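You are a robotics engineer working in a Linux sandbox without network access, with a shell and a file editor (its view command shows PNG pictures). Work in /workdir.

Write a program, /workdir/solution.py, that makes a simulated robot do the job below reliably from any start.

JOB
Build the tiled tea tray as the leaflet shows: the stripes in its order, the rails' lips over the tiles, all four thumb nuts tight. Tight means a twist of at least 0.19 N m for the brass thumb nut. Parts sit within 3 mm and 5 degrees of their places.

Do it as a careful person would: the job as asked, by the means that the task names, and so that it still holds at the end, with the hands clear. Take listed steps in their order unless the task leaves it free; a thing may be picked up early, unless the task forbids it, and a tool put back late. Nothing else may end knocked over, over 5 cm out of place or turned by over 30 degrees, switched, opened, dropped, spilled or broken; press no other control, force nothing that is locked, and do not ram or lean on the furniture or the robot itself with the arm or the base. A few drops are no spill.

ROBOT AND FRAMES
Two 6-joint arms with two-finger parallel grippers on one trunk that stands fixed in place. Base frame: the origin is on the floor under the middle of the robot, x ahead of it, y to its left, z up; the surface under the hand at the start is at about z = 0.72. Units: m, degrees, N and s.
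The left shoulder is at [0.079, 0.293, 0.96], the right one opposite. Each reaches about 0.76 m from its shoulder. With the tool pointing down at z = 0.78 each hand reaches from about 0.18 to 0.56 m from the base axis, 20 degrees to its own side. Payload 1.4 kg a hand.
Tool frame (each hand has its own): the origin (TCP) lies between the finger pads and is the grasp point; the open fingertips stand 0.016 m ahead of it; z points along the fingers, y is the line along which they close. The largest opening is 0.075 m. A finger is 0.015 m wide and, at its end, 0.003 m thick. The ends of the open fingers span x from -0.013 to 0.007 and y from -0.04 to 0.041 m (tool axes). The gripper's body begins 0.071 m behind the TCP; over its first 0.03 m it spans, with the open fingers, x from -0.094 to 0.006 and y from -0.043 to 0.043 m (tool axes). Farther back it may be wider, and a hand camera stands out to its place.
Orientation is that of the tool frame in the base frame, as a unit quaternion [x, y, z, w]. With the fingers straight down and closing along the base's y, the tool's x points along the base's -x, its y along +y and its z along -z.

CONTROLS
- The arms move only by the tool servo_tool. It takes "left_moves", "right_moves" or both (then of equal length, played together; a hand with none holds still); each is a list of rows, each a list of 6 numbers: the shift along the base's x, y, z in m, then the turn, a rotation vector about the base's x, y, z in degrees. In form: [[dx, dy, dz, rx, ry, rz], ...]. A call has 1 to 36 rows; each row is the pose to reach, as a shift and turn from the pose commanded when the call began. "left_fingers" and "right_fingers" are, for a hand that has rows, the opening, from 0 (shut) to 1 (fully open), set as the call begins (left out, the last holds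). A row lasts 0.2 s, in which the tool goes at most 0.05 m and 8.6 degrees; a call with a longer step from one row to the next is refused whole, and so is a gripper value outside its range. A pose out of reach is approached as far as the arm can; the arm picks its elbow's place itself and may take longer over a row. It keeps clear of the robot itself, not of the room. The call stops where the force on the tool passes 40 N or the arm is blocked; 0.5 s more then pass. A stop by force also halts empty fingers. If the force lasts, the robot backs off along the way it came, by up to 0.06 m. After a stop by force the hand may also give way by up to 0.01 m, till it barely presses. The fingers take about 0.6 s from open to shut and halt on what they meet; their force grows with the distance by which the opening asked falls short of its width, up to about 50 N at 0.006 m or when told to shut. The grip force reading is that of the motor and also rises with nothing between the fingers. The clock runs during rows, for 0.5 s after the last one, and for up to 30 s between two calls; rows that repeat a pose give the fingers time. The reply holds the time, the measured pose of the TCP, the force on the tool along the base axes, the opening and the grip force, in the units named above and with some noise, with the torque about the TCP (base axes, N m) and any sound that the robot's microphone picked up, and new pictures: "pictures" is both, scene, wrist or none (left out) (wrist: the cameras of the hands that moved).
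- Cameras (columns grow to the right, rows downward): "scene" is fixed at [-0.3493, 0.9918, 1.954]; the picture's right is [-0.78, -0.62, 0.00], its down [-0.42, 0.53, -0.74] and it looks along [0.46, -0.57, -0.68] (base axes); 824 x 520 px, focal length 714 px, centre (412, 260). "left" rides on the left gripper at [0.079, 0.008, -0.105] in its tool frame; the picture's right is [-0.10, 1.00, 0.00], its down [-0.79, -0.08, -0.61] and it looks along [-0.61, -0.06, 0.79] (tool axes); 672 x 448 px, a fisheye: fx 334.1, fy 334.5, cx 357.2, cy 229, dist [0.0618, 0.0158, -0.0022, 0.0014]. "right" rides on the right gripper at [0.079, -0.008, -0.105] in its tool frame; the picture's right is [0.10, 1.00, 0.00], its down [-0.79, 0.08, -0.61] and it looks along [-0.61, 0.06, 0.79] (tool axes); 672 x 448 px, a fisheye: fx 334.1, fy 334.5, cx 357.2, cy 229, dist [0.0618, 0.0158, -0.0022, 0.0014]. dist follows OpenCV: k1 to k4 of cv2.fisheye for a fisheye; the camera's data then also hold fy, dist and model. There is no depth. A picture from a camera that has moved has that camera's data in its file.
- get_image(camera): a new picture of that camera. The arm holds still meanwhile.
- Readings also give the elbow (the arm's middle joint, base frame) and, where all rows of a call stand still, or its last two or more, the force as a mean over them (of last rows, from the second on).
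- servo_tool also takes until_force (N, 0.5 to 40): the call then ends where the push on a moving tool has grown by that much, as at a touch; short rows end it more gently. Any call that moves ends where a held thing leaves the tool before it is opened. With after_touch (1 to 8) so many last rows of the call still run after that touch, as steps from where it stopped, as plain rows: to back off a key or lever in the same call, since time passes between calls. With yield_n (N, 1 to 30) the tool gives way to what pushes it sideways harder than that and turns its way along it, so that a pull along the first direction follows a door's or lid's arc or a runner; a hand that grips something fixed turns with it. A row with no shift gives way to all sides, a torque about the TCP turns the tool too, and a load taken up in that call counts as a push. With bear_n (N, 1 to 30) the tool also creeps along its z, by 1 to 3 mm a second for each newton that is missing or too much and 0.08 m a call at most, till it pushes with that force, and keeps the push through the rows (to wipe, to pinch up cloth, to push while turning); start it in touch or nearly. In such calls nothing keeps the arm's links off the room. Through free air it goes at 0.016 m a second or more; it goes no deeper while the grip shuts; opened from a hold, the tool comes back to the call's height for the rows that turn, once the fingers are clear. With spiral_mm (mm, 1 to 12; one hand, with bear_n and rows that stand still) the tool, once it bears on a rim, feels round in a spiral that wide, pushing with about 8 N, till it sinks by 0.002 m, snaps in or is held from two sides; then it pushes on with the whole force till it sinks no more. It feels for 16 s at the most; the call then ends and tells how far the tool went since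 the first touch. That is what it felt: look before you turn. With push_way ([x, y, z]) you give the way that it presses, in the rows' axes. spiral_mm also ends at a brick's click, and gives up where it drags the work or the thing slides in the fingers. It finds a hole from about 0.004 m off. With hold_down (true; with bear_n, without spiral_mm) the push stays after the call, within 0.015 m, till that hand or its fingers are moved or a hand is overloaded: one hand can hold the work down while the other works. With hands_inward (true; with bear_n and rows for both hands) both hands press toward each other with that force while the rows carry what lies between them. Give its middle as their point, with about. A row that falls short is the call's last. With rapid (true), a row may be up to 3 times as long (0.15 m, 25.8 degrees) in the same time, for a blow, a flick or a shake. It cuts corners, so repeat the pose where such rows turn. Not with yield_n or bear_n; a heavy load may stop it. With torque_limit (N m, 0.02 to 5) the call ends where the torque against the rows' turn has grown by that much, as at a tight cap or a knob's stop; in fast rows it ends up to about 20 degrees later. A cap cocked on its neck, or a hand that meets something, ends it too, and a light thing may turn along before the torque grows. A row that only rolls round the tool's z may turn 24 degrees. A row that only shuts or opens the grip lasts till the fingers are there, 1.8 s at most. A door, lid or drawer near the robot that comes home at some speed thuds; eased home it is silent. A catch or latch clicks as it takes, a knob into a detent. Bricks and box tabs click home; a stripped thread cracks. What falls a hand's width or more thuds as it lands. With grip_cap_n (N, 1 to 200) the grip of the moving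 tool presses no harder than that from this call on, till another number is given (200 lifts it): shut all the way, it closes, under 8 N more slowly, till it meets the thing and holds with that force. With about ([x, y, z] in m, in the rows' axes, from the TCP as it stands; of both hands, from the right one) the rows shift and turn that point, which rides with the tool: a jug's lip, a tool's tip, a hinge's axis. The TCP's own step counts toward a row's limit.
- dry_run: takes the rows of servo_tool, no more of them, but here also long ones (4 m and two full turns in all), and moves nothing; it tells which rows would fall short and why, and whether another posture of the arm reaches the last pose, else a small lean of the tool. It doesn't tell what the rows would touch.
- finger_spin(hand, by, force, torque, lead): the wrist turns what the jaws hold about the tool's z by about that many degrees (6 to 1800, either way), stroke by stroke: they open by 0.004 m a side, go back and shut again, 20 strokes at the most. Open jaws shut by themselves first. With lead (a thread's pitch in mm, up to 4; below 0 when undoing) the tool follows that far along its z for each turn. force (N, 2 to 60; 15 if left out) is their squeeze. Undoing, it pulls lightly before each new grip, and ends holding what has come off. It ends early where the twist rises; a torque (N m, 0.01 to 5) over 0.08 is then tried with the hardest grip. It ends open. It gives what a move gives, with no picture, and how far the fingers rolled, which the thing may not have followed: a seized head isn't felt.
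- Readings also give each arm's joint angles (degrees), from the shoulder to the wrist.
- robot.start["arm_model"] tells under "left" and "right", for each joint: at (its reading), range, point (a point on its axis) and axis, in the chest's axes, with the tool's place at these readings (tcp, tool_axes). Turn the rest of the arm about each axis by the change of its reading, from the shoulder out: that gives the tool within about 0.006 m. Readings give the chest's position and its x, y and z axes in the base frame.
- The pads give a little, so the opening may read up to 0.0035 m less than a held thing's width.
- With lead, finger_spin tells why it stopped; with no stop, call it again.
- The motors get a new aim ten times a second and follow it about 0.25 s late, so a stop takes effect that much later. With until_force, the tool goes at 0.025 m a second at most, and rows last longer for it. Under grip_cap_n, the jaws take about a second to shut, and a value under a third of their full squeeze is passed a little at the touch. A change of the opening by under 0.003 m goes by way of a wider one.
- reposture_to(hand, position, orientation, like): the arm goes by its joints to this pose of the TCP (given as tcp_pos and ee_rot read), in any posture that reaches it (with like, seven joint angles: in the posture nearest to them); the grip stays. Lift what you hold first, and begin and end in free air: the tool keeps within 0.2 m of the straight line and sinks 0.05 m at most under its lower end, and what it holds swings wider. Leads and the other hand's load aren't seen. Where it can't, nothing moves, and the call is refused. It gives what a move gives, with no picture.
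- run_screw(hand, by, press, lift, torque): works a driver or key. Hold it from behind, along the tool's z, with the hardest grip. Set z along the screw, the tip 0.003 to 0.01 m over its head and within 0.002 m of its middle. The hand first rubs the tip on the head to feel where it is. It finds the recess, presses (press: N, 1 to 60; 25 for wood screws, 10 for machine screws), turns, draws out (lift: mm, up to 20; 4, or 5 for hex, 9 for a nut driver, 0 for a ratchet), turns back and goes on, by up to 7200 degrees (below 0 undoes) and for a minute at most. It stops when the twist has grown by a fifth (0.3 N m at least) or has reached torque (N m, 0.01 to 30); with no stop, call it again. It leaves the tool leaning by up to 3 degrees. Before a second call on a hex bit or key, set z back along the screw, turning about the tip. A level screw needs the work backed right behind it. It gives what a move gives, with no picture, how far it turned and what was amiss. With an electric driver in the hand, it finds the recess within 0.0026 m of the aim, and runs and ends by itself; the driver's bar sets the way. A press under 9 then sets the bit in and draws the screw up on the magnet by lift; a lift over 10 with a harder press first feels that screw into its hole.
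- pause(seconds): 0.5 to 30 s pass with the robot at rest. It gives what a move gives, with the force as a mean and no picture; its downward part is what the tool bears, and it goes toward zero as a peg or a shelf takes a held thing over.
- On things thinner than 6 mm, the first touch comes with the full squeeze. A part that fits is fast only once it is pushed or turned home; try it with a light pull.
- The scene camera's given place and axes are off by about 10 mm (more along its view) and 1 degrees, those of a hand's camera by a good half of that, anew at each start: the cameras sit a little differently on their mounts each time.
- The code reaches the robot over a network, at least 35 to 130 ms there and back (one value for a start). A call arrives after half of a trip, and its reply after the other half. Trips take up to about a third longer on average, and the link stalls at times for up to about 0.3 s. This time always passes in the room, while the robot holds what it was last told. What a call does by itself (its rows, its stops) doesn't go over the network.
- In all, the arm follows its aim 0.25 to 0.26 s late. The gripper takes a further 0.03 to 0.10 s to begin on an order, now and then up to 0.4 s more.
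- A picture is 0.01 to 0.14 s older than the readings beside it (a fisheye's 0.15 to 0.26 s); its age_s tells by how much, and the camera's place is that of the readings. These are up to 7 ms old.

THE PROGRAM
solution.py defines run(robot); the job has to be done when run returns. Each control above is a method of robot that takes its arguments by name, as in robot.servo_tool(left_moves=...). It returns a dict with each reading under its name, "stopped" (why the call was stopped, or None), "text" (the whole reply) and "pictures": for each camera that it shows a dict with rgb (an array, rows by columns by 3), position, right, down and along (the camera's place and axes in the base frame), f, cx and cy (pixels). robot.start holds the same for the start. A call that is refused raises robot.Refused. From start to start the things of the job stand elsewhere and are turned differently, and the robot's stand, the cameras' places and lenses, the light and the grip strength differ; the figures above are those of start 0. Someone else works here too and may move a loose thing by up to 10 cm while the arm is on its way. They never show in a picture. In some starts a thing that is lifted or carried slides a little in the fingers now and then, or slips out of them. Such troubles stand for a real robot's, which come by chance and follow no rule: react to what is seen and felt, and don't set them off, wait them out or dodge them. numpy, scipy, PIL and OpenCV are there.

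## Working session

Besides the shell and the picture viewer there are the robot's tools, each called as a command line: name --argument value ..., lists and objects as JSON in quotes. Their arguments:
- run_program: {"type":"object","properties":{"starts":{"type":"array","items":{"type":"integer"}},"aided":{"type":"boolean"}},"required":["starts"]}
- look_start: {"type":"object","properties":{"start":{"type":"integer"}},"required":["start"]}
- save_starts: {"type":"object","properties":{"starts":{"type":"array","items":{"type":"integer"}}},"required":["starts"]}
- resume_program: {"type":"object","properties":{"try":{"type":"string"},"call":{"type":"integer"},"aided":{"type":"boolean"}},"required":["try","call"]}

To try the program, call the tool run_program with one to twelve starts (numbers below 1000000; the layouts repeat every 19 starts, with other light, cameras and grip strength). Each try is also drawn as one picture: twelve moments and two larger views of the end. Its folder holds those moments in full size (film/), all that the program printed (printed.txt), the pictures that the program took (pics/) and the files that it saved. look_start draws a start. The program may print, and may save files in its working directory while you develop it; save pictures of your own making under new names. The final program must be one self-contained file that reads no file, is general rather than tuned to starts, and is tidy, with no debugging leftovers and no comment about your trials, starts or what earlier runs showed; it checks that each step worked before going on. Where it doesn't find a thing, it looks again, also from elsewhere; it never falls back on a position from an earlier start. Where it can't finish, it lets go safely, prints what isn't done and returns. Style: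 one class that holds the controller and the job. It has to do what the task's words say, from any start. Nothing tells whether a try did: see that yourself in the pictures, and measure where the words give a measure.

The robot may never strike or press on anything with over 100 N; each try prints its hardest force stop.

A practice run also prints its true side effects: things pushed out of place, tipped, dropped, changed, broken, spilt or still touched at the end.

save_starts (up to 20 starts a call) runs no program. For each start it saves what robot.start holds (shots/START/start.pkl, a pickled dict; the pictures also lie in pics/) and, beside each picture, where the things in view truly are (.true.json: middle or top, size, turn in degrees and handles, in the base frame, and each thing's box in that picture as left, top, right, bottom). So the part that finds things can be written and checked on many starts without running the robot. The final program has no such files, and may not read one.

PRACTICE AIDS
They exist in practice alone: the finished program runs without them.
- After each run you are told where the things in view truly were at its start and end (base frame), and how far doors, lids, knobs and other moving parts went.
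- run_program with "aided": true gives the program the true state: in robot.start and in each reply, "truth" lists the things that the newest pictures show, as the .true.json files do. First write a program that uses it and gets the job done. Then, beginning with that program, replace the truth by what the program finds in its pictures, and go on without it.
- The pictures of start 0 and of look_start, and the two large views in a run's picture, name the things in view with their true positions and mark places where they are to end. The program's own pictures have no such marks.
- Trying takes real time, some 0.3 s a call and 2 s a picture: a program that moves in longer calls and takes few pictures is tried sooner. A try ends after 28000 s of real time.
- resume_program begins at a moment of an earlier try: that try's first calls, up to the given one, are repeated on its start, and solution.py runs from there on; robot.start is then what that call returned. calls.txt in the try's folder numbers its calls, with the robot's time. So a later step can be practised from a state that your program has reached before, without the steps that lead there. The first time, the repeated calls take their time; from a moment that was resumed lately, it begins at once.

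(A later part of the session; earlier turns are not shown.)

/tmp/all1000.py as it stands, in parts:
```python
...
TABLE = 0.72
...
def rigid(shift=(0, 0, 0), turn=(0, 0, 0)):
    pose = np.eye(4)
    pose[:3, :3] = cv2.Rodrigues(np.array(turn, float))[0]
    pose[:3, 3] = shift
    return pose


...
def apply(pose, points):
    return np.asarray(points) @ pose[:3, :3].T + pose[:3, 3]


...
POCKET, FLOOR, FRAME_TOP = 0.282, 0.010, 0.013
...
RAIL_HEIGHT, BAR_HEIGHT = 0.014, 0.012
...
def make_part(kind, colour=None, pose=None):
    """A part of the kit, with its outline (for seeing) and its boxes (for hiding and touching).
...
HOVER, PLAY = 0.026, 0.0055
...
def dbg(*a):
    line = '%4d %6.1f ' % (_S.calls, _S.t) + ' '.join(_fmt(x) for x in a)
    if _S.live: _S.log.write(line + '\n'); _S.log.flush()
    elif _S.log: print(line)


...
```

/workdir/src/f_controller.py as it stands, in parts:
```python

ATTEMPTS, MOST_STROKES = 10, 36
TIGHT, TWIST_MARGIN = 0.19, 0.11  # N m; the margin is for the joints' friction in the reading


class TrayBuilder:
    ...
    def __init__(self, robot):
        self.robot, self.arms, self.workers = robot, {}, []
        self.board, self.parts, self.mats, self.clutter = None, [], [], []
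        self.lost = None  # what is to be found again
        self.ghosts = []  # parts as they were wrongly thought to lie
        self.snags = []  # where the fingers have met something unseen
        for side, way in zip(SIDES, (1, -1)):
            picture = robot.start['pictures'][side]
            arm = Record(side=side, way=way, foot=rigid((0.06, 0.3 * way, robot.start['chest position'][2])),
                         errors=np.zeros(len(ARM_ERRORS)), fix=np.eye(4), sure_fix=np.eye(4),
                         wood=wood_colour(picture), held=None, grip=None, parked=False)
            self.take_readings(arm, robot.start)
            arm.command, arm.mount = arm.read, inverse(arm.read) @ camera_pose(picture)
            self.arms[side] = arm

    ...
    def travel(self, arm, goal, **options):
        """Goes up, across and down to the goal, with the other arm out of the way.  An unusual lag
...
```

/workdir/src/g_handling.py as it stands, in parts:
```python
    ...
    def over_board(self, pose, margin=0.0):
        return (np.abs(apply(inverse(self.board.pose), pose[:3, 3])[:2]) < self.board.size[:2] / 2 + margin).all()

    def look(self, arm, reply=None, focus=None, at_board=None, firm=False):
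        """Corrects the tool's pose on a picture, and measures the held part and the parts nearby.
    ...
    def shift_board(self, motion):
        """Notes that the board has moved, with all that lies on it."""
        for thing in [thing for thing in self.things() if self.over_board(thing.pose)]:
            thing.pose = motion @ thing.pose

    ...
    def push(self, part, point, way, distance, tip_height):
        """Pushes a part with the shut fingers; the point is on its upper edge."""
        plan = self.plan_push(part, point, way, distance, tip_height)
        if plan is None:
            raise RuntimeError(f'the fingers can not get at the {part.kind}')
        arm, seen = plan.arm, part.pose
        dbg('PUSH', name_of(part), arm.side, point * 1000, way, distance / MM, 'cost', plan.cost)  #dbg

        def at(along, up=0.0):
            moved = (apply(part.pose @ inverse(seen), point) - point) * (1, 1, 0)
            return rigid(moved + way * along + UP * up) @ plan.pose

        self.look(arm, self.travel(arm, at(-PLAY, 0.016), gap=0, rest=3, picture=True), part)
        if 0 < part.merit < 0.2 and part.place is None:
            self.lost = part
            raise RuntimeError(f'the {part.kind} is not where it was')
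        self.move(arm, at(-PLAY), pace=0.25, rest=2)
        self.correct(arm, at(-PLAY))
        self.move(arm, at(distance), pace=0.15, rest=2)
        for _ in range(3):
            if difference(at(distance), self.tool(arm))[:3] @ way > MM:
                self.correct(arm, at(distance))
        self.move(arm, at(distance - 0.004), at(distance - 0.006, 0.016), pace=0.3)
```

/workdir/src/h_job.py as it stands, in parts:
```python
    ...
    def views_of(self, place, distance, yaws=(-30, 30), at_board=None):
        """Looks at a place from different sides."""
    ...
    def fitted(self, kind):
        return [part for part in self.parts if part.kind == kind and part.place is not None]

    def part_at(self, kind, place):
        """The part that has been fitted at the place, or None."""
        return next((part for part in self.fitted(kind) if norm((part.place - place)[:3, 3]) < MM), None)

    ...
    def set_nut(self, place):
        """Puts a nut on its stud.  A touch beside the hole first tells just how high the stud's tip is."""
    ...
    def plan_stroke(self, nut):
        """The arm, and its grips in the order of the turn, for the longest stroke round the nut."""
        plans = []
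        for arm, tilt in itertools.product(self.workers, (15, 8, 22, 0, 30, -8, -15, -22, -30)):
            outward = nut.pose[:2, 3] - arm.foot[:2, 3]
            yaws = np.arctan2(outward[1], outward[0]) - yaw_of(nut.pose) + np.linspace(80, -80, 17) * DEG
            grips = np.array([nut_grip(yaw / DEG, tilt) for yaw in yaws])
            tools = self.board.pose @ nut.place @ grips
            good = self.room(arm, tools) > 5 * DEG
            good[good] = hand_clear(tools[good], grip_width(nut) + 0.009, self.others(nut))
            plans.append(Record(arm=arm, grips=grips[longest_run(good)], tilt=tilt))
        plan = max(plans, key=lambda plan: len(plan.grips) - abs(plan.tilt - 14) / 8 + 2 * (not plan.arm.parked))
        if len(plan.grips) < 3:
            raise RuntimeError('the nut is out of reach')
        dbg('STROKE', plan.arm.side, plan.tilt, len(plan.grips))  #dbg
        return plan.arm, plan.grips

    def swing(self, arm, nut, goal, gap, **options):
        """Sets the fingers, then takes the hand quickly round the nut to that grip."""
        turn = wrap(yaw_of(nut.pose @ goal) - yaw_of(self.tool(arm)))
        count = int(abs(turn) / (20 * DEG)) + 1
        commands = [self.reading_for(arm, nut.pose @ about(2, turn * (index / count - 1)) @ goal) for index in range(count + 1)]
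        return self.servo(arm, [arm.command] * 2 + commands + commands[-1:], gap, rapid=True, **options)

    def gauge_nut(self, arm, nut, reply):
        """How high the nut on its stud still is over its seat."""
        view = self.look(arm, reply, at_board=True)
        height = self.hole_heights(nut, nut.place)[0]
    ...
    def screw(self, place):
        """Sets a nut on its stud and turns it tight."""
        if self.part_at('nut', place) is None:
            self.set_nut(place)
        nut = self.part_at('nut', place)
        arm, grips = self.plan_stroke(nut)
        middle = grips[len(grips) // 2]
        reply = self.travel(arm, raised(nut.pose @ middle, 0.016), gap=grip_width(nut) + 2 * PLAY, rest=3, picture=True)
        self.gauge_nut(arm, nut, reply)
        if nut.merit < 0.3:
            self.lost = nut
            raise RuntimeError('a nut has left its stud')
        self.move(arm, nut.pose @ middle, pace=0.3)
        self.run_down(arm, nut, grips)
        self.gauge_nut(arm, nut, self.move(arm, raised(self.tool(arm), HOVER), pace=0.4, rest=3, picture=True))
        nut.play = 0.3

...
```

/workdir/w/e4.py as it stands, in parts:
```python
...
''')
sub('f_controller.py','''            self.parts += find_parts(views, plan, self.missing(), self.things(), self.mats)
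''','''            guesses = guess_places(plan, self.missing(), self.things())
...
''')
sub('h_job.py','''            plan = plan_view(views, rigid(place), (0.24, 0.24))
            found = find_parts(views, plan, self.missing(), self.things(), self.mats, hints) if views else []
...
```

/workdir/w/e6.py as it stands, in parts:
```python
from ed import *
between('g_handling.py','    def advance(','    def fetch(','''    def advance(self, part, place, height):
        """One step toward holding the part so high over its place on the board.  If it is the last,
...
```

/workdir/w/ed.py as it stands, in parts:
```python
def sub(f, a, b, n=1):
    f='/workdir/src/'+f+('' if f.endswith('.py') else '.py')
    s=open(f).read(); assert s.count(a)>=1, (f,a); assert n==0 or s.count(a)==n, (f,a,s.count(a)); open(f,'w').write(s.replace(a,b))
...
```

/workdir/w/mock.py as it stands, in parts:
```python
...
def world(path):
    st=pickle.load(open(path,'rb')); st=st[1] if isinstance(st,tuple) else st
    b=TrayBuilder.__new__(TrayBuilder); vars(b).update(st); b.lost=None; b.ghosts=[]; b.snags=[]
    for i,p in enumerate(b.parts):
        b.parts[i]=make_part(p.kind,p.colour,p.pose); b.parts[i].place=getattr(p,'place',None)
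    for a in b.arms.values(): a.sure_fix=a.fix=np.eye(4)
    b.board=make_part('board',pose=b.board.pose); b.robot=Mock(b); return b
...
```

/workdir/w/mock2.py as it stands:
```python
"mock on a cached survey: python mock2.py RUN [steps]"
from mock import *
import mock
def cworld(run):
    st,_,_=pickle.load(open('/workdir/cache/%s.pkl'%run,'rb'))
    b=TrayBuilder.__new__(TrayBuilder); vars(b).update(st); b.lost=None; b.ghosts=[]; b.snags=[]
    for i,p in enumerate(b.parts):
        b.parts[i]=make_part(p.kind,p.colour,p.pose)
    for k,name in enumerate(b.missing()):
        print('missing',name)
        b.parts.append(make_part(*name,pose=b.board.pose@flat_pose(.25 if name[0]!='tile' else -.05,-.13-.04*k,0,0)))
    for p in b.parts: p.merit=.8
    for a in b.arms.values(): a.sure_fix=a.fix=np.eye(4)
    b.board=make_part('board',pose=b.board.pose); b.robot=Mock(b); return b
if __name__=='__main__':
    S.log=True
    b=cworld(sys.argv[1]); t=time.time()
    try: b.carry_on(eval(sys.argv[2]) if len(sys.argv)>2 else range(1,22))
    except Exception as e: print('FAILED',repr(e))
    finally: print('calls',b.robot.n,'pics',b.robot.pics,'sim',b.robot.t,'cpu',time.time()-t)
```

```bash
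cd /workdir; cat src/e_search.py
```

```text
# ---------------------------------------------------------------- finding things on the table

PLAN_STEP, CLUTTER_HEIGHT = 0.002, 0.085


def plan_view(views, origin, half, z=TABLE + 0.014, step=PLAN_STEP):
    """The log colours of a level square round the origin's pose, blended from the views."""
    grid = apply(flat_pose(*origin[:2, 3], z, yaw_of(origin)), ground_grid(-np.array(half), half, 0.0, step))
    total, weights = np.zeros(grid.shape, np.float32), np.zeros(grid.shape[:2], np.float32)
    for view in views:
        pixels, sight = project(view, grid), view.pose[:3, 3] - grid
        weight = sample(view.clear, pixels, True) * (sight[..., 2] / (sight * sight).sum(-1)) ** 4
        total += weight[..., None] * log_colour(balanced(view, sample(view.image, pixels)))
        weights += weight
    return Record(colour=total / np.maximum(weights, 1e-9)[..., None], seen=weights > 0, grid=grid)


def turned(plan, image, angle):
    """The image turned so that the direction at that angle runs along its rows; also a function
    from a place in it to the point on the table."""
    rows, columns = image.shape[:2]
    c, s = np.cos(angle), np.sin(angle)
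    size = np.array([abs(c) * rows + abs(s) * columns, abs(s) * rows + abs(c) * columns]).astype(int)
    matrix = np.array([[s, c], [c, -s]])
    matrix = np.c_[matrix, np.array([columns, rows]) / 2 - matrix @ size / 2]
    image = cv2.warpAffine(image, matrix, tuple(size.tolist()), flags=cv2.INTER_LINEAR | cv2.WARP_INVERSE_MAP)
    corner = plan.grid[0, 0]
    axes = np.array([plan.grid[0, 1] - corner, plan.grid[1, 0] - corner])
    return image, lambda row, column: corner + np.stack([column, row, np.ones_like(row)], -1) @ matrix.T @ axes


def peaks_of(score, floor, count):
    rows, columns = np.nonzero((score > floor) & (score >= cv2.dilate(score, np.ones((7, 7)))))
    order = np.argsort(-score[rows, columns])[:count]
    return rows[order], columns[order]


def find_board(views, origin, half):
    """The board's rough pose, its front toward the robot, or None."""
    step = 0.006
    plan = plan_view(views, origin, half, TABLE + FRAME_TOP, step)
    walnut = np.minimum(1.5 * walnut_in(plan.colour), 1) * plan.seen
    wood = likeness(plan.colour, (0, 0, 0), (0.6, 0.06, 0.12)) * plan.seen
    best, pose = 0.4, None
    for angle in np.arange(0, np.pi, 4 * DEG):
        image, place = turned(plan, np.dstack([walnut, 0.3 * wood - walnut]).astype(np.float32), angle)
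        inner, outer = cv2.blur(image, (55, 31)), cv2.blur(image[..., 1], (63, 39))
        score = inner[..., 0] + (outer * 63 * 39 - inner[..., 1] * 55 * 31) / (63 * 39 - 55 * 31)
        if score.max() > best:
            best, middle = score.max(), place(*np.unravel_index(score.argmax(), score.shape))
            pose = flat_pose(*middle[:2], TABLE, angle + yaw_of(origin))
    if pose is not None and pose[:2, 1] @ pose[:2, 3] < 0:
        pose = pose @ about(2, np.pi)
    return pose


def block(kind, pose, boxes):
    return Record(kind=kind, pose=pose, boxes=np.array(boxes))


def find_mats(plan):
    """The green mats, as things with a pose and a box."""
    green = (likeness(plan.colour, COLOURS['mat'], (0.6, 0.07, 0.12)) > 0.3).astype(np.uint8) * plan.seen
    green = cv2.morphologyEx(green, cv2.MORPH_OPEN, np.ones((2, 2)))
    count, labels = cv2.connectedComponents(cv2.dilate(green, np.ones((19, 19))))
    mats = []
    for label in range(1, count):
        points = plan.grid[(labels == label) & (green > 0)][:, :2]
        if len(points) * PLAN_STEP ** 2 > 0.01:
            middle, size, angle = cv2.minAreaRect(points.astype(np.float32))
            mats.append(block('mat', flat_pose(*middle, TABLE, angle * DEG),
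                              [box(size[0] / 2 - MM, size[1] / 2 - MM, 0, MAT_HEIGHT)]))
    return mats


def find_clutter(plan, board, things):
    """Whatever else stands beside or behind the kit, as rows of boxes."""
    bare = likeness(cv2.blur(plan.colour, (3, 3)), (-0.1, 0, -0.03), (0.9, 0.05, 0.055)) > 0.25
    local = apply(inverse(board.pose), plan.grid)
    other = ~bare & plan.seen & (local[..., 1] > -0.07)
    other &= (ground_height(plan.grid.reshape(-1, 3), things, 0.006) == TABLE).reshape(other.shape)
    other = (cv2.blur(other.astype(np.float32), (7, 7)) > 0.5).astype(np.uint8)
    other = cv2.morphologyEx(other, cv2.MORPH_OPEN, np.ones((19, 19)), borderValue=0)
    count, labels = cv2.connectedComponents(other)
    clutter = []
    for label in range(1, count):
        u, v = local[labels == label][:, :2].T
        bands = np.floor((v - v.min()) / 0.01)
        if len(u) * PLAN_STEP ** 2 > 0.004:
            clutter.append(block('clutter', board.pose, [
                [(u[bands == k].min(), v[bands == k].min(), 0), (u[bands == k].max(), v[bands == k].max(), CLUTTER_HEIGHT)]
                for k in np.unique(bands)]))
    return clutter


def find_strips(plan, shapes):
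    """Guesses at where strips of each (length, width) lie, as rows of score, x, y, yaw and colour.
    A strip needs a step of colour along both sides and at both ends."""
    scale = np.float32([1, 4, 2.5])
    image = plan.colour * scale
    heading = np.arctan2(*(plan.grid[1, 0] - plan.grid[0, 0])[1::-1])
    guesses = {shape: [np.zeros((0, 7))] for shape in shapes}
    for angle in np.arange(0, np.pi, 3 * DEG) if shapes else ():
        colour, place = turned(plan, image, angle)
        streaks, bands = cv2.blur(colour, (31, 1))[:, ::2], cv2.blur(colour, (2, 5))[:, ::2]
        sides = ((np.roll(streaks, 1, 0) - np.roll(streaks, -1, 0)) ** 2) @ np.ones(3, np.float32)
        ends = ((np.roll(bands, 1, 1) - np.roll(bands, -1, 1)) ** 2) @ np.ones(3, np.float32)
        sides, ends = (np.log(0.05 + g / (g + 0.008)) for g in (sides, cv2.dilate(ends, np.ones((1, 2)))))
        for length, width in shapes:
            end, piece = round(length / 4 / PLAN_STEP), round((length / 2 - 0.035) / 2 / PLAN_STEP)
            low, high = int(width / 2 / PLAN_STEP), round(width / PLAN_STEP) - int(width / 2 / PLAN_STEP)
            loose = (sides + cv2.dilate(sides, np.ones((3, 1)))) / 2
            pair = np.roll(loose, low, 0) + np.roll(loose, -high, 0)
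            score = pair + sum(np.roll(term, way * shift, 1)
                               for term, shift in ((pair, piece), (ends, end)) for way in (-1, 1))
            rows, columns = peaks_of(score, -6.5, 60)
            spots = np.clip(columns[:, None] + np.linspace(-piece, piece, 5).astype(int), 0, score.shape[1] - 1)
            inside = np.median(streaks[rows[:, None], spots], 1) / scale
            guesses[length, width].append(np.c_[score[rows, columns], place(rows, 2 * columns)[:, :2],
                                                np.full(len(rows), heading + angle), inside])
    return {shape: np.vstack(rows) for shape, rows in guesses.items()}


def find_beige(plan):
    """Rows of x, y and yaw, best first, where a strip of a wide tile's size is yellower and brighter than
    all round it.  Little else tells a beige tile from the table's wood."""
    glow = np.clip(0.05 + 0.3 * plan.colour[..., 0] - plan.colour[..., 2], 0, 0.2) * plan.seen
    glow *= likeness(plan.colour, COLOURS['beige'], (0.9, 0.1, 1))
    heading, guesses = np.arctan2(*(plan.grid[1, 0] - plan.grid[0, 0])[1::-1]), []
    for angle in np.arange(0, np.pi, 3 * DEG):
        image, place = turned(plan, glow.astype(np.float32), angle)
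        sides, ends = cv2.blur(image, (65, 3)), cv2.blur(image, (5, 13))
        around = np.array([np.roll(band, way * shift, axis)
                           for band, shift, axis in ((sides, 11, 0), (ends, 40, 1)) for way in (-1, 1)])
        score = cv2.blur(image, (69, 15)) - (around.max(0) + around.mean(0)) / 2
        rows, columns = peaks_of(score, 0.01, 8)
        guesses.append(np.c_[score[rows, columns], place(rows, columns)[:, :2], np.full(len(rows), heading + angle)])
    guesses = np.vstack(guesses)
    return guesses[np.argsort(-guesses[:, 0]), 1:]


def find_discs(plan):
    """Places, best first, where a brass patch of a nut's size lies."""
    brass = likeness(plan.colour, COLOURS['brass'], (0.9, 0.3, 0.45)) * np.clip(-plan.colour[..., 2] / 0.4, 0, 1)
    brass = (brass * plan.seen).astype(np.float32)
    score = cv2.GaussianBlur(brass, (0, 0), 3) - cv2.GaussianBlur(brass, (0, 0), 9)
    return plan.grid[peaks_of(score, 0.12, 30)][:, :2]


def ground_height(points, things, margin=0.0):
    """The height of what lies under each point; the things count as wider by the margin."""
    heights = np.full(len(points), TABLE)
    if not len(points):
        return heights
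    middle = points[:, :2].mean(0)
    radius = norm(points[:, :2] - middle).max() + 2 * margin
    for thing in things:
        if norm(thing.pose[:2, 3] - middle) > radius + norm(np.abs(thing.boxes).max((0, 1))):
            continue
        local = apply(inverse(thing.pose), points)
        for low, high in thing.boxes:
            over = ((local[:, :2] > low[:2] - margin) & (local[:, :2] < high[:2] + margin)).all(1)
            if over.any():
                local[:, 2] = high[2] if thing.pose[2, 2] > 0 else low[2]
                heights = np.where(over, np.maximum(heights, apply(thing.pose, local)[:, 2]), heights)
    return heights


def resting_pose(part, x, y, yaw, things, margin=0.0, rolls=False):
    """How the part lies there: on the two places that carry it, on both sides of its middle.
    If it rolls, it also leans sideways as far as that lowers it."""
    pose = flat_pose(x, y, TABLE, yaw)
    if part.kind == 'nut':
        return flat_pose(x, y, ground_height(pose[None, :3, 3], things, margin)[0], yaw)
    along = np.linspace(-0.49, 0.49, 40) * part.size[0]
    across = (np.linspace(-0.46, 0.46, 9) if rolls else np.array([-0.3, 0.3])) * part.size[1]
    spots = np.stack(np.broadcast_arrays(along, across[:, None], 0.0), -1).reshape(-1, 3)
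    ground, poses = ground_height(apply(pose, spots), things, margin).reshape(len(across), 40), []
    for roll in np.arange(-36, 37, 4) * DEG if rolls else (0,):
        heights = (ground - across[:, None] * np.tan(roll)).max(0)
        slopes = (heights[20:] - heights[:20, None]) / (along[20:] - along[:20, None])
        middles = heights[20:] - slopes * along[20:]
        pair = np.unravel_index(middles.argmax(), middles.shape)
        poses.append(flat_pose(x, y, middles[pair], yaw) @ about(1, -np.arctan(slopes[pair])) @ about(0, roll))
    return min(poses, key=lambda pose: pose[2, 3])


def settle_part(part, things):
    """Takes the scatter out of a part's height and tilt, if it lies level on the things."""
    rest = resting_pose(part, *part.pose[:2, 3], yaw_of(part.pose), things, -0.002)
    step = difference(rest, part.pose)
    if rest[2, 2] > 0.9999 and abs(step[2]) < 0.003 and norm(step[3:]) < max(3 * DEG, 0.003 / part.size[0]):
        part.pose = rest


def part_freedom(part):
    """How a part may differ from its pose; one that lies level stays so."""
    if part.kind == 'nut' and part.place is not None:
        return freedom_of(0.3, 0.3, 1.5, 0, 0, 0)
    play, tilted = part.play, part.pose[2, 2] < 1 - 1e-9
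    turn = 0 if part.kind == 'nut' else 0.06 * play / part.size[0]
    return freedom_of(play, play, 0.5 * tilted, 0.6 * tilted, 0.3 * tilted, turn, axes=part.pose)


def colours_at(view, spots, parts):
    """Log colours of those spots that the view shows and the parts do not hide."""
    pixels = project(view, spots)
    shown = (sample(view.clear, pixels, True) > 0) & ~hidden(spots, view.pose[:3, 3], parts)
    return log_colour(balanced(view, sample(view.image, pixels)))[shown]


def top_colours(views, part, others):
    """Log colours of the part's top, one row for each spot and view."""
    spots = ground_grid(-0.4 * part.size, 0.41 * part.size, part.size[2], 0.006)[:, :3].reshape(-1, 3)
    return np.vstack([np.zeros((0, 3))] + [colours_at(view, apply(part.pose, spots), [part, *others]) for view in views])


def yellower(views, part):
    """By how much the part's top is yellower than the bare wood round it, if there is any."""
    ring, steps = ground_grid(-part.size / 2 - 0.016, part.size / 2 + 0.017, 0.0, 0.003).reshape(-1, 3), []
    ring = ring[(np.abs(ring[:, :2]) > part.size[:2] / 2 + 0.005).any(1)]
    for view in views:
        top, around = top_colours([view], part, []), colours_at(view, apply(part.pose, ring), [part])
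        wood = around[likeness(around, (-0.05, 0, 0), (0.25, 0.05, 0.09)) > 0.3]
        if len(top) > 20 and len(wood) > 20:
            steps.append(np.median(wood[:, 2]) - np.median(top[:, 2]))
    return np.mean(steps or [np.inf])


def colour_name(colours, names):
    """The name that fits the colours best.  Glare only adds blue, so the yellower spots count."""
    if not len(colours):
        return None
    typical = np.r_[np.median(colours[:, :2], 0), np.percentile(colours[:, 2], 25)]
    return max(names, key=lambda name: likeness(typical, COLOURS[name], (0.6, 0.09, 0.14)))


def clearness(views, part, others):
    """From 0 to 1: how clearly the part shows in the views where it is thought to lie."""
    groups = support(views, part, others)
    if 0 not in groups or groups[0][1] < 8:
        return 0.0
    if part.kind == 'nut':
        return groups[0][0]
    ends = [share for group, (share, count) in groups.items() if group > 0 and count >= 3]
    return float(np.sqrt(groups[0][0] * np.mean(ends or [0.3])))


def shift_to_edges(views, part, others, freedom, reach, pivot=None):
    edges = [edge for edge in (measure(view, part, others, reach) for view in views) if edge]
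    if edges:
        pivot = part.pose[:3, 3] if pivot is None else pivot
        part.pose = nudged(part.pose, search_step(edges, pivot, freedom, reach), pivot)


def brass_window(view, centre):
    """Lines of sight round a point, each with its vote from -1 to 1 for brass."""
    sight, steps = unit(centre - view.pose[:3, 3]), np.arange(-0.021, 0.0211, 0.0014)
    right = unit(np.cross(view.pose[:3, 1], sight))
    offsets = (steps[:, None, None] * np.cross(sight, right) + steps[:, None] * right).reshape(-1, 3)
    pixels = project(view, centre + offsets)
    colour = log_colour(balanced(view, sample(view.image, pixels)))
    votes = np.clip((-colour[:, 2] - colour[:, 1] / 2 - 0.5) / 0.15, -1, 1)
    votes *= sample(view.clear, pixels, True) * (colour[:, 0] > -2.3) * (colour[:, 0] < 0.4)
    return Record(centre=centre, offsets=np.float32(offsets), votes=votes,
                  rays=np.float32(unit(centre + offsets - view.pose[:3, 3])))


def meets_nut(window, middles, axes, margin=0.0):
    """For each nut, given by the middle of its rim and its axis: which of the window's lines meet it."""
    points, rays, middles, axes = window.offsets, window.rays, np.float32(middles - window.centre), np.float32(axes)
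    height, climb = axes @ points.T - (axes * middles).sum(1)[:, None], axes @ rays.T + 1e-7
    a, b = 1.000001 - climb ** 2, (points * rays).sum(1) - middles @ rays.T - height * climb
    c = (points ** 2).sum(1) - 2 * middles @ points.T + (middles ** 2).sum(1)[:, None] - height ** 2
    met = False
    for radius, low, high in ((NUT_RADIUS, -NUT_RIM / 2, NUT_RIM / 2), (NUT_BOSS, -NUT_MIDDLE, 0)):
        ends = (low - margin - height) / climb, (high + margin - height) / climb
        nearest = np.clip(-b / a, np.minimum(*ends), np.maximum(*ends))
        met = met | (c + nearest * (2 * b + a * nearest) < (radius + margin) ** 2)
    return met


def nut_depth(upness):
    """How far a nut reaches below the middle of its rim, by the upward part of its axis."""
    slant = np.sqrt(np.maximum(1 - upness ** 2, 0))
    return np.maximum(NUT_RADIUS * slant + NUT_RIM / 2 * np.abs(upness), NUT_BOSS * slant + NUT_MIDDLE * upness)


def covers_brass(windows, nut):
    """Up to 1: how well the nut's shape lies on the brass in the windows."""
    middle, axis, fits = apply(nut.pose, [NUT_MIDDLE * UP]), nut.pose[None, :3, 2], []
    for window in windows:
        core, body, hull = (meets_nut(window, middle, axis, margin)[0] for margin in (-0.003, 0, 0.003))
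        fits.append((window.votes[body & ~core].sum() - window.votes[hull & ~body].sum()) / max((hull & ~core).sum(), 1))
    return np.mean(fits)


def nut_merit(views, windows, nut, others):
    """From 0 to 1: how well the nut's rim and hole lie on edges, and its shape on the brass."""
    groups = support(views, nut, others)
    rim, hole = (groups.get(group, groups.get(0, (0, 0)))[0] for group in (0, 1))
    return (0.15 + 0.55 * rim + 0.3 * hole) * np.clip(covers_brass(windows, nut) + 0.15, 0, 1.05)


def leaning_poses(windows, ground):
    """Poses in which a nut that leans any way on that ground best covers the brass."""
    poses = []
    for heading in np.arange(5) * 72 * DEG:
        def nuts(guesses):
            tilts = 55 * DEG * about(2, heading)[:2, 0] + 22 * DEG * guesses[:, 2:]
            axes = np.c_[unit(tilts) * np.sin(norm(tilts))[:, None], np.cos(norm(tilts))]
            return np.c_[windows[0].centre[:2] + 0.003 * guesses[:, :2], ground + nut_depth(axes[:, 2])], axes

        def score(guesses, _):
            votes = np.mean([meets_nut(window, *nuts(guesses)) @ window.votes for window in windows], 0)
            return votes - 1.5 * (guesses ** 2).sum(1)

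        (middle,), (axis,) = nuts(best_guess(score, 4, 60)[None])
        poses.append(rigid(middle - NUT_MIDDLE * axis, unit(np.cross(UP, axis)) * np.arccos(axis[2])))
    return poses


def leans(part):
    return part.kind == 'nut' and part.pose[2, 2] < np.cos(6 * DEG)


def fit_nut(views, nut, under, others, spread, reach):
    """Fits a loose nut and returns its merit.  It may stand upright or upside down, lean on an edge or
    lie on its rim.  One view can't tell these apart: there it lies as it did, or is plainly upright."""
    def fit(pose, spread):
        nut.pose, tilt = pose, 5 * (abs(pose[2, 2]) < 1 - 1e-9)
        if spread:
            shift_to_edges(views, nut, others, freedom_of(spread, spread, 0.4, 0, 0, 0), reach)
        freedom = freedom_of(1.5, 1.5, 0.6, tilt, tilt, 0, axes=nut.pose)
        polish(views, [nut], [movable(nut, freedom, apply(nut.pose, NUT_MIDDLE * UP))], others, (1.7, 1.2))
        return nut_merit(views, windows, nut, others), nut.pose

    x, y, _ = middle = apply(nut.pose, NUT_MIDDLE * UP)
    windows, before = [brass_window(view, middle) for view in views], nut.pose
    if not any((window.votes > 0).sum() > 60 for window in windows):
        return 0.0
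    around = ground_height(middle + ground_grid((-0.012, -0.012), (0.013, 0.013), 0.0, 0.004).reshape(-1, 3), under)
    grounds = sorted(set(np.round(np.sort(around)[[6, 24, 42]], 3)))
    tries = [fit(flat_pose(x, y, ground, 0), spread) for ground in grounds]
    if len(views) == 1:
        tries = [fit(before, spread)] + [(merit, pose) for merit, pose in tries if merit > 0.7]
    elif max(merit for merit, _ in tries) < 0.75:
        for ground in grounds:
            odd = [fit(rigid((x, y, ground + NUT_HEIGHT), (np.pi, 0, 0)), spread)]
            odd += [fit(pose, 0) for pose in leaning_poses(windows[:3], ground)]
            tries += [(merit - 0.05, pose) for merit, pose in odd if pose[2, 2] < np.cos(15 * DEG)]
        dbg('   nut', sorted(((round(float(m), 2), round(np.arccos(np.clip(p[2, 2], -1, 1)) / DEG), round(p[2, 3] / MM)) for m, p in tries), reverse=True)[:5])  #dbg
    merit, nut.pose = max(tries, key=lambda attempt: attempt[0])
    return max(merit, 0.8 * covers_brass(windows, nut) * (leans(nut) or len(views) > 1))


def fit_loose(views, part, under, others, spread=4.0, reach=9):
    """Fits a part that lies about where its pose says, on those things.  Returns how clearly it shows."""
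    def fit(pose, spread):
        part.pose, turn = pose, 0.07 * spread / part.size[0]
        shift_to_edges(views, part, others, freedom_of(spread, spread * 0.7, 0.4, 0, 0, turn, axes=pose), reach)
        shift_to_edges(views, part, others, freedom_of(2 * spread, 0, 0, 0, 0, 0, axes=part.pose), 2 * reach)
        freedom = freedom_of(2, 2, 0.5, 1.5 + 4 * (abs(pose[2, 1]) > 0.1), 0.4, 1, axes=part.pose)
        polish(views, [part], [movable(part, freedom)], others, (1.5, 1.1))
        return clearness(views, part, others), part.pose

    if part.kind == 'nut':
        return fit_nut(views, part, under, others, spread, reach)
    tries = [fit(part.pose, spread)]
    if part.place is None:
        if part.kind == 'rail':
            tries.append(fit(part.pose @ flat_pose(0, 0.005, 0, np.pi), spread / 2))
        found, tried = part.pose, [part.pose]
        for margin, rolls in itertools.product((0.005, -0.005, 0.0), (False, True)):
            pose = resting_pose(part, *found[:2, 3], yaw_of(found), under, margin, rolls)
            if all(np.abs(pose - other)[2] @ (*part.size[:2] / 2, 0, 1) > 0.0012 for other in tried):
                tried.append(pose)
                merit, pose = fit(pose, spread / 2)
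                tries.append((merit - 0.05 * rolls, pose))
    merit, part.pose = max(tries, key=lambda attempt: attempt[0])
    return merit


def best_views(views, point, count=4):
    """The views that show the point best."""
    def merit(view):
        around = point + np.array([(0.04, 0, 0), (-0.04, 0, 0), (0, 0.04, 0), (0, -0.04, 0), (0, 0, 0)])
        sight = view.pose[:3, 3] - point
        return sample(view.clear, project(view, around), True).mean() ** 2 * sight[2] / (sight @ sight)

    return [view for view in sorted(views, key=merit, reverse=True)[:count] if merit(view) > 0]


def overlap(part, other):
    """The share of the part's middle line that lies within the other part."""
    line = np.linspace(-0.45, 0.45, 15)[:, None] * (part.size[0], 0, 0) + (0, 0, part.size[2] / 2)
    local = apply(inverse(other.pose) @ part.pose, line) - (0, 0, other.size[2] / 2)
    return (np.abs(local) < other.size / 2 + (0, 0.002, 0.001)).all(1).mean()


def distinct(places, count):
    """The first so many of the rows (x, y, yaw) that are not much like an earlier one."""
    chosen = []
    while len(places) and len(chosen) < count:
        chosen.append(places[0])
        step = places - places[0]
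        places = places[(norm(step[:, :2]) > 0.015) | (np.abs(wrap(step[:, 2], np.pi)) > 12 * DEG)]
    return chosen


def guess_places(plan, wanted, known):
    """For each wanted (kind, colour), the likeliest places apart from the known parts: (name, x, y, yaw)."""
    sizes = {name: tuple(make_part(*name).size[:2]) for name in sorted(set(wanted), key=KIT.index)}
    strips = find_strips(plan, {size for name, size in sizes.items() if name[0] != 'nut'})
    loose, guesses = [part for part in known if part.kind != 'board' and part.place is None], []
    for name, size in sizes.items():
        if name[0] == 'nut':
            lists = [np.array([(x, y, 0) for x, y in find_discs(plan)]).reshape(-1, 3)]
        else:
            spread = (0.6, 0.25, 0.5) if name[0] == 'bar' else (0.6, 0.08, 0.17)
            like = likeness(strips[size][:, 4:], COLOURS[name[1] or 'walnut'], spread)
            order = np.argsort(-strips[size][:, 0] - np.log(like + 1e-9))
            lists = [strips[size][order[like[order] > 0.1], 1:4]] + ([find_beige(plan)] if name[1] == 'beige' else [])
        for places in lists:
            places = distinct(places[ground_height(places * (1, 1, 0), loose) == TABLE],
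                              5 + 2 * wanted.count(name) + 6 * (len(sizes) < 3))
            guesses += [(rank, name, *place) for rank, place in enumerate(places)]
    return [guess[1:] for guess in sorted(guesses, key=lambda guess: guess[0])]


def fit_guess(views, name, x, y, yaw, known, mats):
    """The part of that shape that lies about there, with the colour that it shows, or None.
    One that seems to lie squarely on its like is none: the edges are the lower one's."""
    part, views = make_part(*name), best_views(views, np.array([x, y, TABLE + 0.01]))
    part.pose = resting_pose(part, x, y, yaw, mats + known) @ rigid((0, -0.0025 * (part.kind == 'rail'), 0))
    merit = fit_loose(views, part, mats + known, known)
    if merit < 0.4:
        return None
    if part.kind == 'nut':
        part.merit = merit
        return part
    own = [colour for colour in WIDTHS if WIDTHS[colour] == part.size[1]] if part.kind == 'tile' else ['walnut']
    colour = colour_name(top_colours(views, part, known), own + ['mat', 'walnut', 'beige'])
    if colour not in own or colour == 'beige' and part.pose[2, 3] < TABLE + 0.003 and yellower(views, part) < 0.015:
        return None
    part = make_part(part.kind, colour if part.kind == 'tile' else None, part.pose)
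    part.merit, sunk = merit, Record(size=part.size, pose=raised(part.pose, -part.size[2]))
    return None if any(overlap(sunk, other) > 0.7 for other in known if other.colour == colour) else part


def doubtful(part):
    return not part.sure and part.merit < (0.57 if part.colour == 'beige' else 0.48)


def find_parts(views, guesses, wanted, known, mats):
    """Finds as many as it can of the wanted (kind, colour) pairs, apart from the known parts."""
    found = []
    for name, x, y, yaw in guesses:
        sure = [part for part in found if part.merit > 0.62]
        guess = make_part(*name)
        guess.pose = resting_pose(guess, x, y, yaw, mats + known)
        if (sum((part.kind, part.colour) == name for part in sure) < wanted.count(name) + (name[0] == 'bar')
                and all(overlap(guess, part) < 0.3 or part.size[0] < guess.size[0] for part in sure)):
            found += filter(None, [fit_guess(views, name, x, y, yaw, known, mats)])
    chosen, wanted = [], list(wanted)
    for part in sorted(found, key=lambda part: -part.merit - 0.5 * (part.kind == 'rail')):
        if (part.kind, part.colour) in wanted and all(overlap(part, other) < 0.3 for other in chosen + known):
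            wanted.remove((part.kind, part.colour))
            chosen.append(part)
    return chosen


def align_views(views, board, parts):
    """Fits the views and the parts to one another.  Returns each view's information matrix."""
    freedom = freedom_of(5, 5, 5, 1, 1, 1)
    free = [movable(view, freedom) for view in views]
    for view in views:
        edges = [edge for edge in (measure(view, part, [], 9) for part in (board, *parts)) if edge]
        if edges:
            pivot = np.vstack([edge.points for edge in edges]).mean(0)
            view.pose = nudged(view.pose, -search_step(edges, pivot, freedom_of(3, 3, 2, 0.4, 0.4, 0.4), 9), pivot)
    free += [movable(part, freedom_of(4, 4, 0.4, 0.5, 0.3, 1.5, axes=part.pose)) for part in parts]
    information, scale = polish(views, [board, *parts], free, widths=(3, 2, 1.3)), np.linalg.inv(freedom)
    return [scale.T @ information[k:k + 6, k:k + 6] @ scale for k in range(0, 6 * len(views), 6)]


def find_moved(views, board, load):
    """The motion of a board that has been moved with its load, or None."""
    shape, origin, best = tuple(board.size[:2]), board.pose, (0.45, None)
    guesses = find_strips(plan_view(views, origin, (0.3, 0.24), TABLE + FRAME_TOP), [shape])[shape]
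    for _, x, y, yaw in guesses[np.argsort(-guesses[:, 0])[:12], :4]:
        motion = flat_pose(x, y, TABLE, yaw_of(origin) + wrap(yaw - yaw_of(origin), np.pi)) @ inverse(origin)
        view = Record(**dict(vars(views[0]), pose=inverse(motion) @ views[0].pose))
        share = register(view, load, load, freedom_of(6, 6, 1, 0.2, 0.2, 2), origin[:3, 3], 14) or 0.0
        if share > best[0]:
            moved = views[0].pose @ inverse(view.pose) @ origin
            best = share, flat_pose(*moved[:2, 3], TABLE, yaw_of(moved)) @ inverse(origin)
    return best[1]


def seated_freedom(part):
    return freedom_of(1.5, 1, 1, 1 if part.kind == 'tile' else 0.3, 0.14 / part.size[0], 0.5, axes=part.pose)


def fit_seated(views, part, others):
    """Fits a part that should lie flat but may ride on something with a side or an end.
    Returns how clearly it shows."""
    start, tries = part.pose, []
    lifts = [(0, 0, 0)] + [(0, way, 0.004) for way in (-1, 1)] + [(1, way, 0.009) for way in (-1, 1) if part.kind == 'tile']
    for axis, way, lift in lifts:
        low = -way * part.size[axis] / 2 * np.eye(3)[axis]
        turn = np.cross(-unit(low), UP) * np.arcsin(lift / part.size[axis])
        part.pose = start @ nudged(np.eye(4), np.r_[0, 0, 0, turn], low)
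        shift_to_edges(views, part, others, seated_freedom(part) * (1.5 if lift else 0.7), 9)
        polish(views, [part], [movable(part, seated_freedom(part))], others, (1.5, 1.1))
        tries.append((clearness(views, part, others) - 0.03 * (lift > 0), part.pose))
        if tries[0][0] > 0.7:
            break
    merit, part.pose = max(tries, key=lambda attempt: attempt[0])
    return merit


def highest_side(part):
    """The middle of that lower edge of the part which lies highest."""
    middles = apply(part.pose, np.array([(1, 0, 0), (-1, 0, 0), (0, 1, 0), (0, -1, 0)]) * part.size / 2)
    return middles[middles[:, 2].argmax()]
```

```bash
cd /workdir/w; cat > e1.py <<'EOF'
from ed import *
sub('h_job.py','''        plan = max(plans, key=lambda plan: len(plan.grips) - abs(plan.tilt - 14) / 8 + 2 * (not plan.arm.parked))
        if len(plan.grips) < 3:
            raise RuntimeError('the nut is out of reach')
        dbg('STROKE', plan.arm.side, plan.tilt, len(plan.grips))  #dbg
        return plan.arm, plan.grips
''','''        plan = max(plans, key=lambda plan: len(plan.grips) - abs(plan.tilt - 14) / 8 + 2 * (not plan.arm.parked))
        dbg('STROKE', plan.arm.side, plan.tilt, len(plan.grips))  #dbg
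        return plan.arm, plan.grips

    def make_room(self, place):
        """Slides the tray back a little if the robot's stand keeps the hand from turning round a front stud."""
        nut, rail = make_part('nut'), min(self.fitted('rail'), key=lambda rail: rail.place[1, 3])
        nut.place, nut.pose = place, self.board.pose @ place
        while place[1, 3] < 0 and self.slid + SLIDE <= MOST_SLIDE and len(self.plan_stroke(nut)[1]) < 11:
            edge, way = apply(self.board.pose, (0, -self.board.size[1] / 2, FRAME_TOP + RAIL_HEIGHT)), self.board.pose[:3, 1]
            self.push(rail, edge, way, SLIDE, TABLE + FRAME_TOP + 0.004)
            self.shift_board(rigid(SLIDE * way))
            self.slid += SLIDE
            self.views_of(self.board.pose[:3, 3], 0.26, (0,), True)
            nut.pose = self.board.pose @ place
''')
sub('h_job.py','''            self.set_nut(place)
        nut = self.part_at('nut', place)
        arm, grips = self.plan_stroke(nut)
''','''            self.make_room(place)
            self.set_nut(place)
        nut = self.part_at('nut', place)
        arm, grips = self.plan_stroke(nut)
        if len(grips) < 3:
            raise RuntimeError('the nut is out of reach')
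''')
sub('f_controller.py','''ATTEMPTS, MOST_STROKES = 10, 36
''','''ATTEMPTS, MOST_STROKES = 10, 36
SLIDE, MOST_SLIDE = 0.017, 0.035  # how far the tray is slid at a time, and in all
''')
sub('f_controller.py','''        self.snags = []  # where the fingers have met something unseen
''','''        self.snags = []  # where the fingers have met something unseen
        self.slid = 0.0  # how far the tray has been slid back
''')
sub('g_handling.py','''        self.look(arm, self.travel(arm, at(-PLAY, 0.016), gap=0, rest=3, picture=True), part)
''','''        reply = self.travel(arm, at(-PLAY, 0.016), gap=0, rest=3, picture=True)
        self.look(arm, reply, part if part.play > 0.5 else None, self.over_board(part.pose, 0.01))
''')
EOF
python e1.py; sed -i 's/b.snags=\[\]/b.snags=[]; b.slid=0./' mock2.py; cat mock.py | head -70; cd ..; python build.py w/x12.py; cat w/x12.py
```

```text
"kinematic stand-in: checks control flow and planning only.  python w/mock.py world.pkl [steps] [quiet]"
from lib import *
import lib
G=vars(lib)
class Mock:
    class Refused(Exception): pass
    def __init__(s,b): s.b=b; s.cmd={k:a.command for k,a in b.arms.items()}; s.gap={k:a.gap for k,a in b.arms.items()}; s.t=0; s.n=0; s.pics=0
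    def reply(s,text='',pic=None,stopped=None):
        r=dict(stopped=stopped,text=text,t=s.t,pictures={})
        for k,P in s.cmd.items():
            v=cv2.Rodrigues(P[:3,:3])[0].ravel(); a=norm(v)
            r[k+'_tcp_pos']=P[:3,3]; r[k+'_ee_rot']=np.r_[unit(v)*np.sin(a/2),np.cos(a/2)]; r[k+'_finger_gap']=s.gap[k]; r[k+'_force']=[0,0,0]; r[k+'_moment']=[0,0,.4*(.02<s.gap[k]<.026)]; r[k+'_finger_force']=0
            if pic: r['pictures'][k]=dict(rgb=np.full((448,672,3),128,np.uint8),f=334.,fy=334.,cx=336,cy=224,dist=[.06,.015,0,0])
        s.n+=1; s.pics+=bool(pic); S.calls=s.n; S.t=s.t
        return r
    def servo_tool(s,**k):
        stopped=None
        for side in SIDES:
            rows=k.get(side+'_moves')
            if rows is None: continue
            assert 0<len(rows)<=36
            P0=prev=s.cmd[side]; m=3 if k.get('rapid') else 1
            for row in rows:
                P=nudged(P0,np.array(row)*np.repeat([1,DEG],3)); d=difference(P,prev); prev=P
                if norm(d[:3])>.05*m or norm(d[3:])>8.6*DEG*m: raise s.Refused('step %s'%mmdeg(d))
                arm=s.b.arms[side]
                if joint_room(backward(inverse(arm.foot)@P))<-8.1*DEG: print('OOR row')
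                tool=true_tool(arm.foot,arm.errors,P)
                if CHECK and not arm.held and not hand_clear((arm.fix@tool)[None],min(s.gap[side],k.get(side+'_fingers',1)*.075)+.003*(s.gap[side]>.01),[t for t in s.b.others() if t.kind!='nut' and t.kind!='tile' or 0])[0]: print('HIT?',s.n,where(tool))
            s.cmd[side]=P; s.t+=.2*len(rows)+.6
            if side+'_fingers' in k:
                g=k[side+'_fingers']*.075; tool=true_tool(arm.foot,arm.errors,P); tip=apply(arm.fix@tool,(0,0,TIP-.002))
                if side+'_fingers' in k and len(rows)>2: tip0=apply(arm.fix@true_tool(arm.foot,arm.errors,P0),(0,0,TIP-.002))
                else: tip0=tip
                for p in s.b.parts:
                    q=apply(inverse(p.pose),tip0)
                    if abs(q[0])<p.size[0]/2 and abs(q[1])<.006 and 0<q[2]<p.size[2] and s.gap[side]>grip_width(p)-.002:
                        g=max(g,grip_width(p)-.0007)
                        if k.get('torque_limit') and p.kind=='nut':
                            z=(s.b.board.pose@p.place)[2,3]; p.pose=raised(p.pose,-min(.0006,p.pose[2,3]-z))
                            if p.pose[2,3]-z<1e-4: stopped='torque'
                s.gap[side]=g
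            elif k.get('torque_limit'): stopped='torque'
        return s.reply(pic=k.get('pictures'),stopped=stopped)
CHECK=os.environ.get('CHECK')
def fit_loose(views,part,*a,**k): return .8
def fit_seated(views,part,others):
    if part.kind!='tile': part.pose=others[0].pose@part.place
    return .8
def polish(views,parts,free,*a,**k): return np.eye(sum(f[1].shape[1] for f in free))
G.update(clearness=lambda *a:.8,fit_loose=fit_loose,fit_seated=fit_seated,register=lambda *a:.8,polish=polish,shift_to_edges=lambda *a,**k:None,measure=lambda *a:None,dbg_look=lambda *a:None,dbg_servo=lambda *a:None,mask_hand=lambda *a:None,mask_part=lambda *a:None)
def _again(self,part): part.pose=resting_pose(part,*part.pose[:2,3],yaw_of(part.pose),self.others(part))
TrayBuilder.find_again=_again
def world(path):
    st=pickle.load(open(path,'rb')); st=st[1] if isinstance(st,tuple) else st
    b=TrayBuilder.__new__(TrayBuilder); vars(b).update(st); b.lost=None; b.ghosts=[]; b.snags=[]
    for i,p in enumerate(b.parts):
        b.parts[i]=make_part(p.kind,p.colour,p.pose); b.parts[i].place=getattr(p,'place',None)
    for a in b.arms.values(): a.sure_fix=a.fix=np.eye(4)
    b.board=make_part('board',pose=b.board.pose); b.robot=Mock(b); return b
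if __name__=='__main__':
    S.log=True
    b=world(sys.argv[1]); t=time.time()
    try: b.carry_on(eval(sys.argv[2]) if len(sys.argv)>2 else range(1,22))
    finally: print('calls',b.robot.n,'pics',b.robot.pics,'sim',b.robot.t,'cpu',time.time()-t)
2683 lines
_keep = _Spy.keep
def _capped(self, name, k, r):
    _keep(self, name, k, r)
    if _S.t > 2400: raise SystemError('time cap')
_Spy.keep = _capped
```

```bash
cd /workdir/w; export OMP_NUM_THREADS=1; (python mock2.py 017_start115 > m115.txt 2>&1 &) ; python mock2.py 015_start96 > m96.txt 2>&1; sleep 20; for f in m115.txt m96.txt; do echo == $f; grep -E 'STEP 1[6-9]|STEP 2|TROUBLE|PUSH|STROKE|FAILED|calls|OOR|Error' $f | cut -c1-170 | tail -32; done
```

```text
== m115.txt
  12   18.0 STEP 2 tile 2
  60  105.4 PUSH tile-black right [669.0 -61.9 738.0] [-0.8 0.7 0.0] 25.20 cost 5.56
 137  248.8 PUSH tile-white right [760.0 -195.4 738.0] [-0.7 0.7 0.0] 84.00 cost 7.61
 142  261.4 PUSH tile-white right [613.3 -45.8 738.0] [-0.7 -0.7 0.0] 14.40 cost 2.25
 155  289.2 PUSH tile-grey right [698.0 -76.8 738.0] [-0.5 -0.8 0.0] 54.00 cost 4.87
 257  518.8 STEP 16 the left bar
 273  559.0 STEP 17 the right bar
 289  598.8 STEP 18 nut 1
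 289  598.8 STROKE right 15 17
 300  621.0 STROKE right 15 17
 334  709.4 STEP 19 nut 2
 353  747.2 STROKE right 15 17
 387  836.0 STEP 20 nut 3
 387  836.0 STROKE right 15 0
 387  836.0 PUSH rail right [297.2 -292.7 747.0] [0.7 -0.7 0.0] 17.00 cost 0.00
 393  849.2 STROKE right 0 3
 393  849.2 PUSH rail right [310.0 -304.0 747.0] [0.7 -0.7 0.0] 17.00 cost 0.00
 410  883.2 STROKE right 8 11
 444  958.6 STEP 21 nut 4
 455  980.8 STROKE right 15 17
calls 489 pics 248 sim 1069.0000000000011 cpu 165.78269290924072
== m96.txt
  12   18.2 STEP 2 tile 2
  60  106.4 PUSH tile-black right [675.9 -83.7 738.0] [-0.7 0.7 0.0] 25.20 cost 5.56
 137  250.0 PUSH tile-white right [681.2 -123.5 738.0] [-0.7 -0.7 0.0] 12.00 cost 3.69
 142  260.0 PUSH tile-white right [761.9 -220.1 738.0] [-0.8 0.6 0.0] 84.00 cost 7.72
 155  288.6 PUSH tile-grey right [704.3 -99.5 738.0] [-0.6 -0.8 0.0] 54.00 cost 4.87
 257  518.6 STEP 16 the left bar
 273  559.0 STEP 17 the right bar
 289  599.0 STEP 18 nut 1
 289  599.0 STROKE right 15 17
 308  635.2 STROKE right 15 17
 342  725.8 STEP 19 nut 2
 353  750.2 STROKE right 15 17
 387  839.0 STEP 20 nut 3
 387  839.0 STROKE right 15 0
 387  839.0 PUSH rail right [296.3 -301.7 747.0] [0.7 -0.7 0.0] 17.00 cost 0.00
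 393  852.2 STROKE right 0 3
 393  852.2 PUSH rail right [308.6 -313.4 747.0] [0.7 -0.7 0.0] 17.00 cost 0.00
 410  886.2 STROKE right 8 11
 444  959.2 STEP 21 nut 4
 455  981.6 STROKE right 15 17
calls 489 pics 248 sim 1069.6000000000013 cpu 168.55422496795654
```

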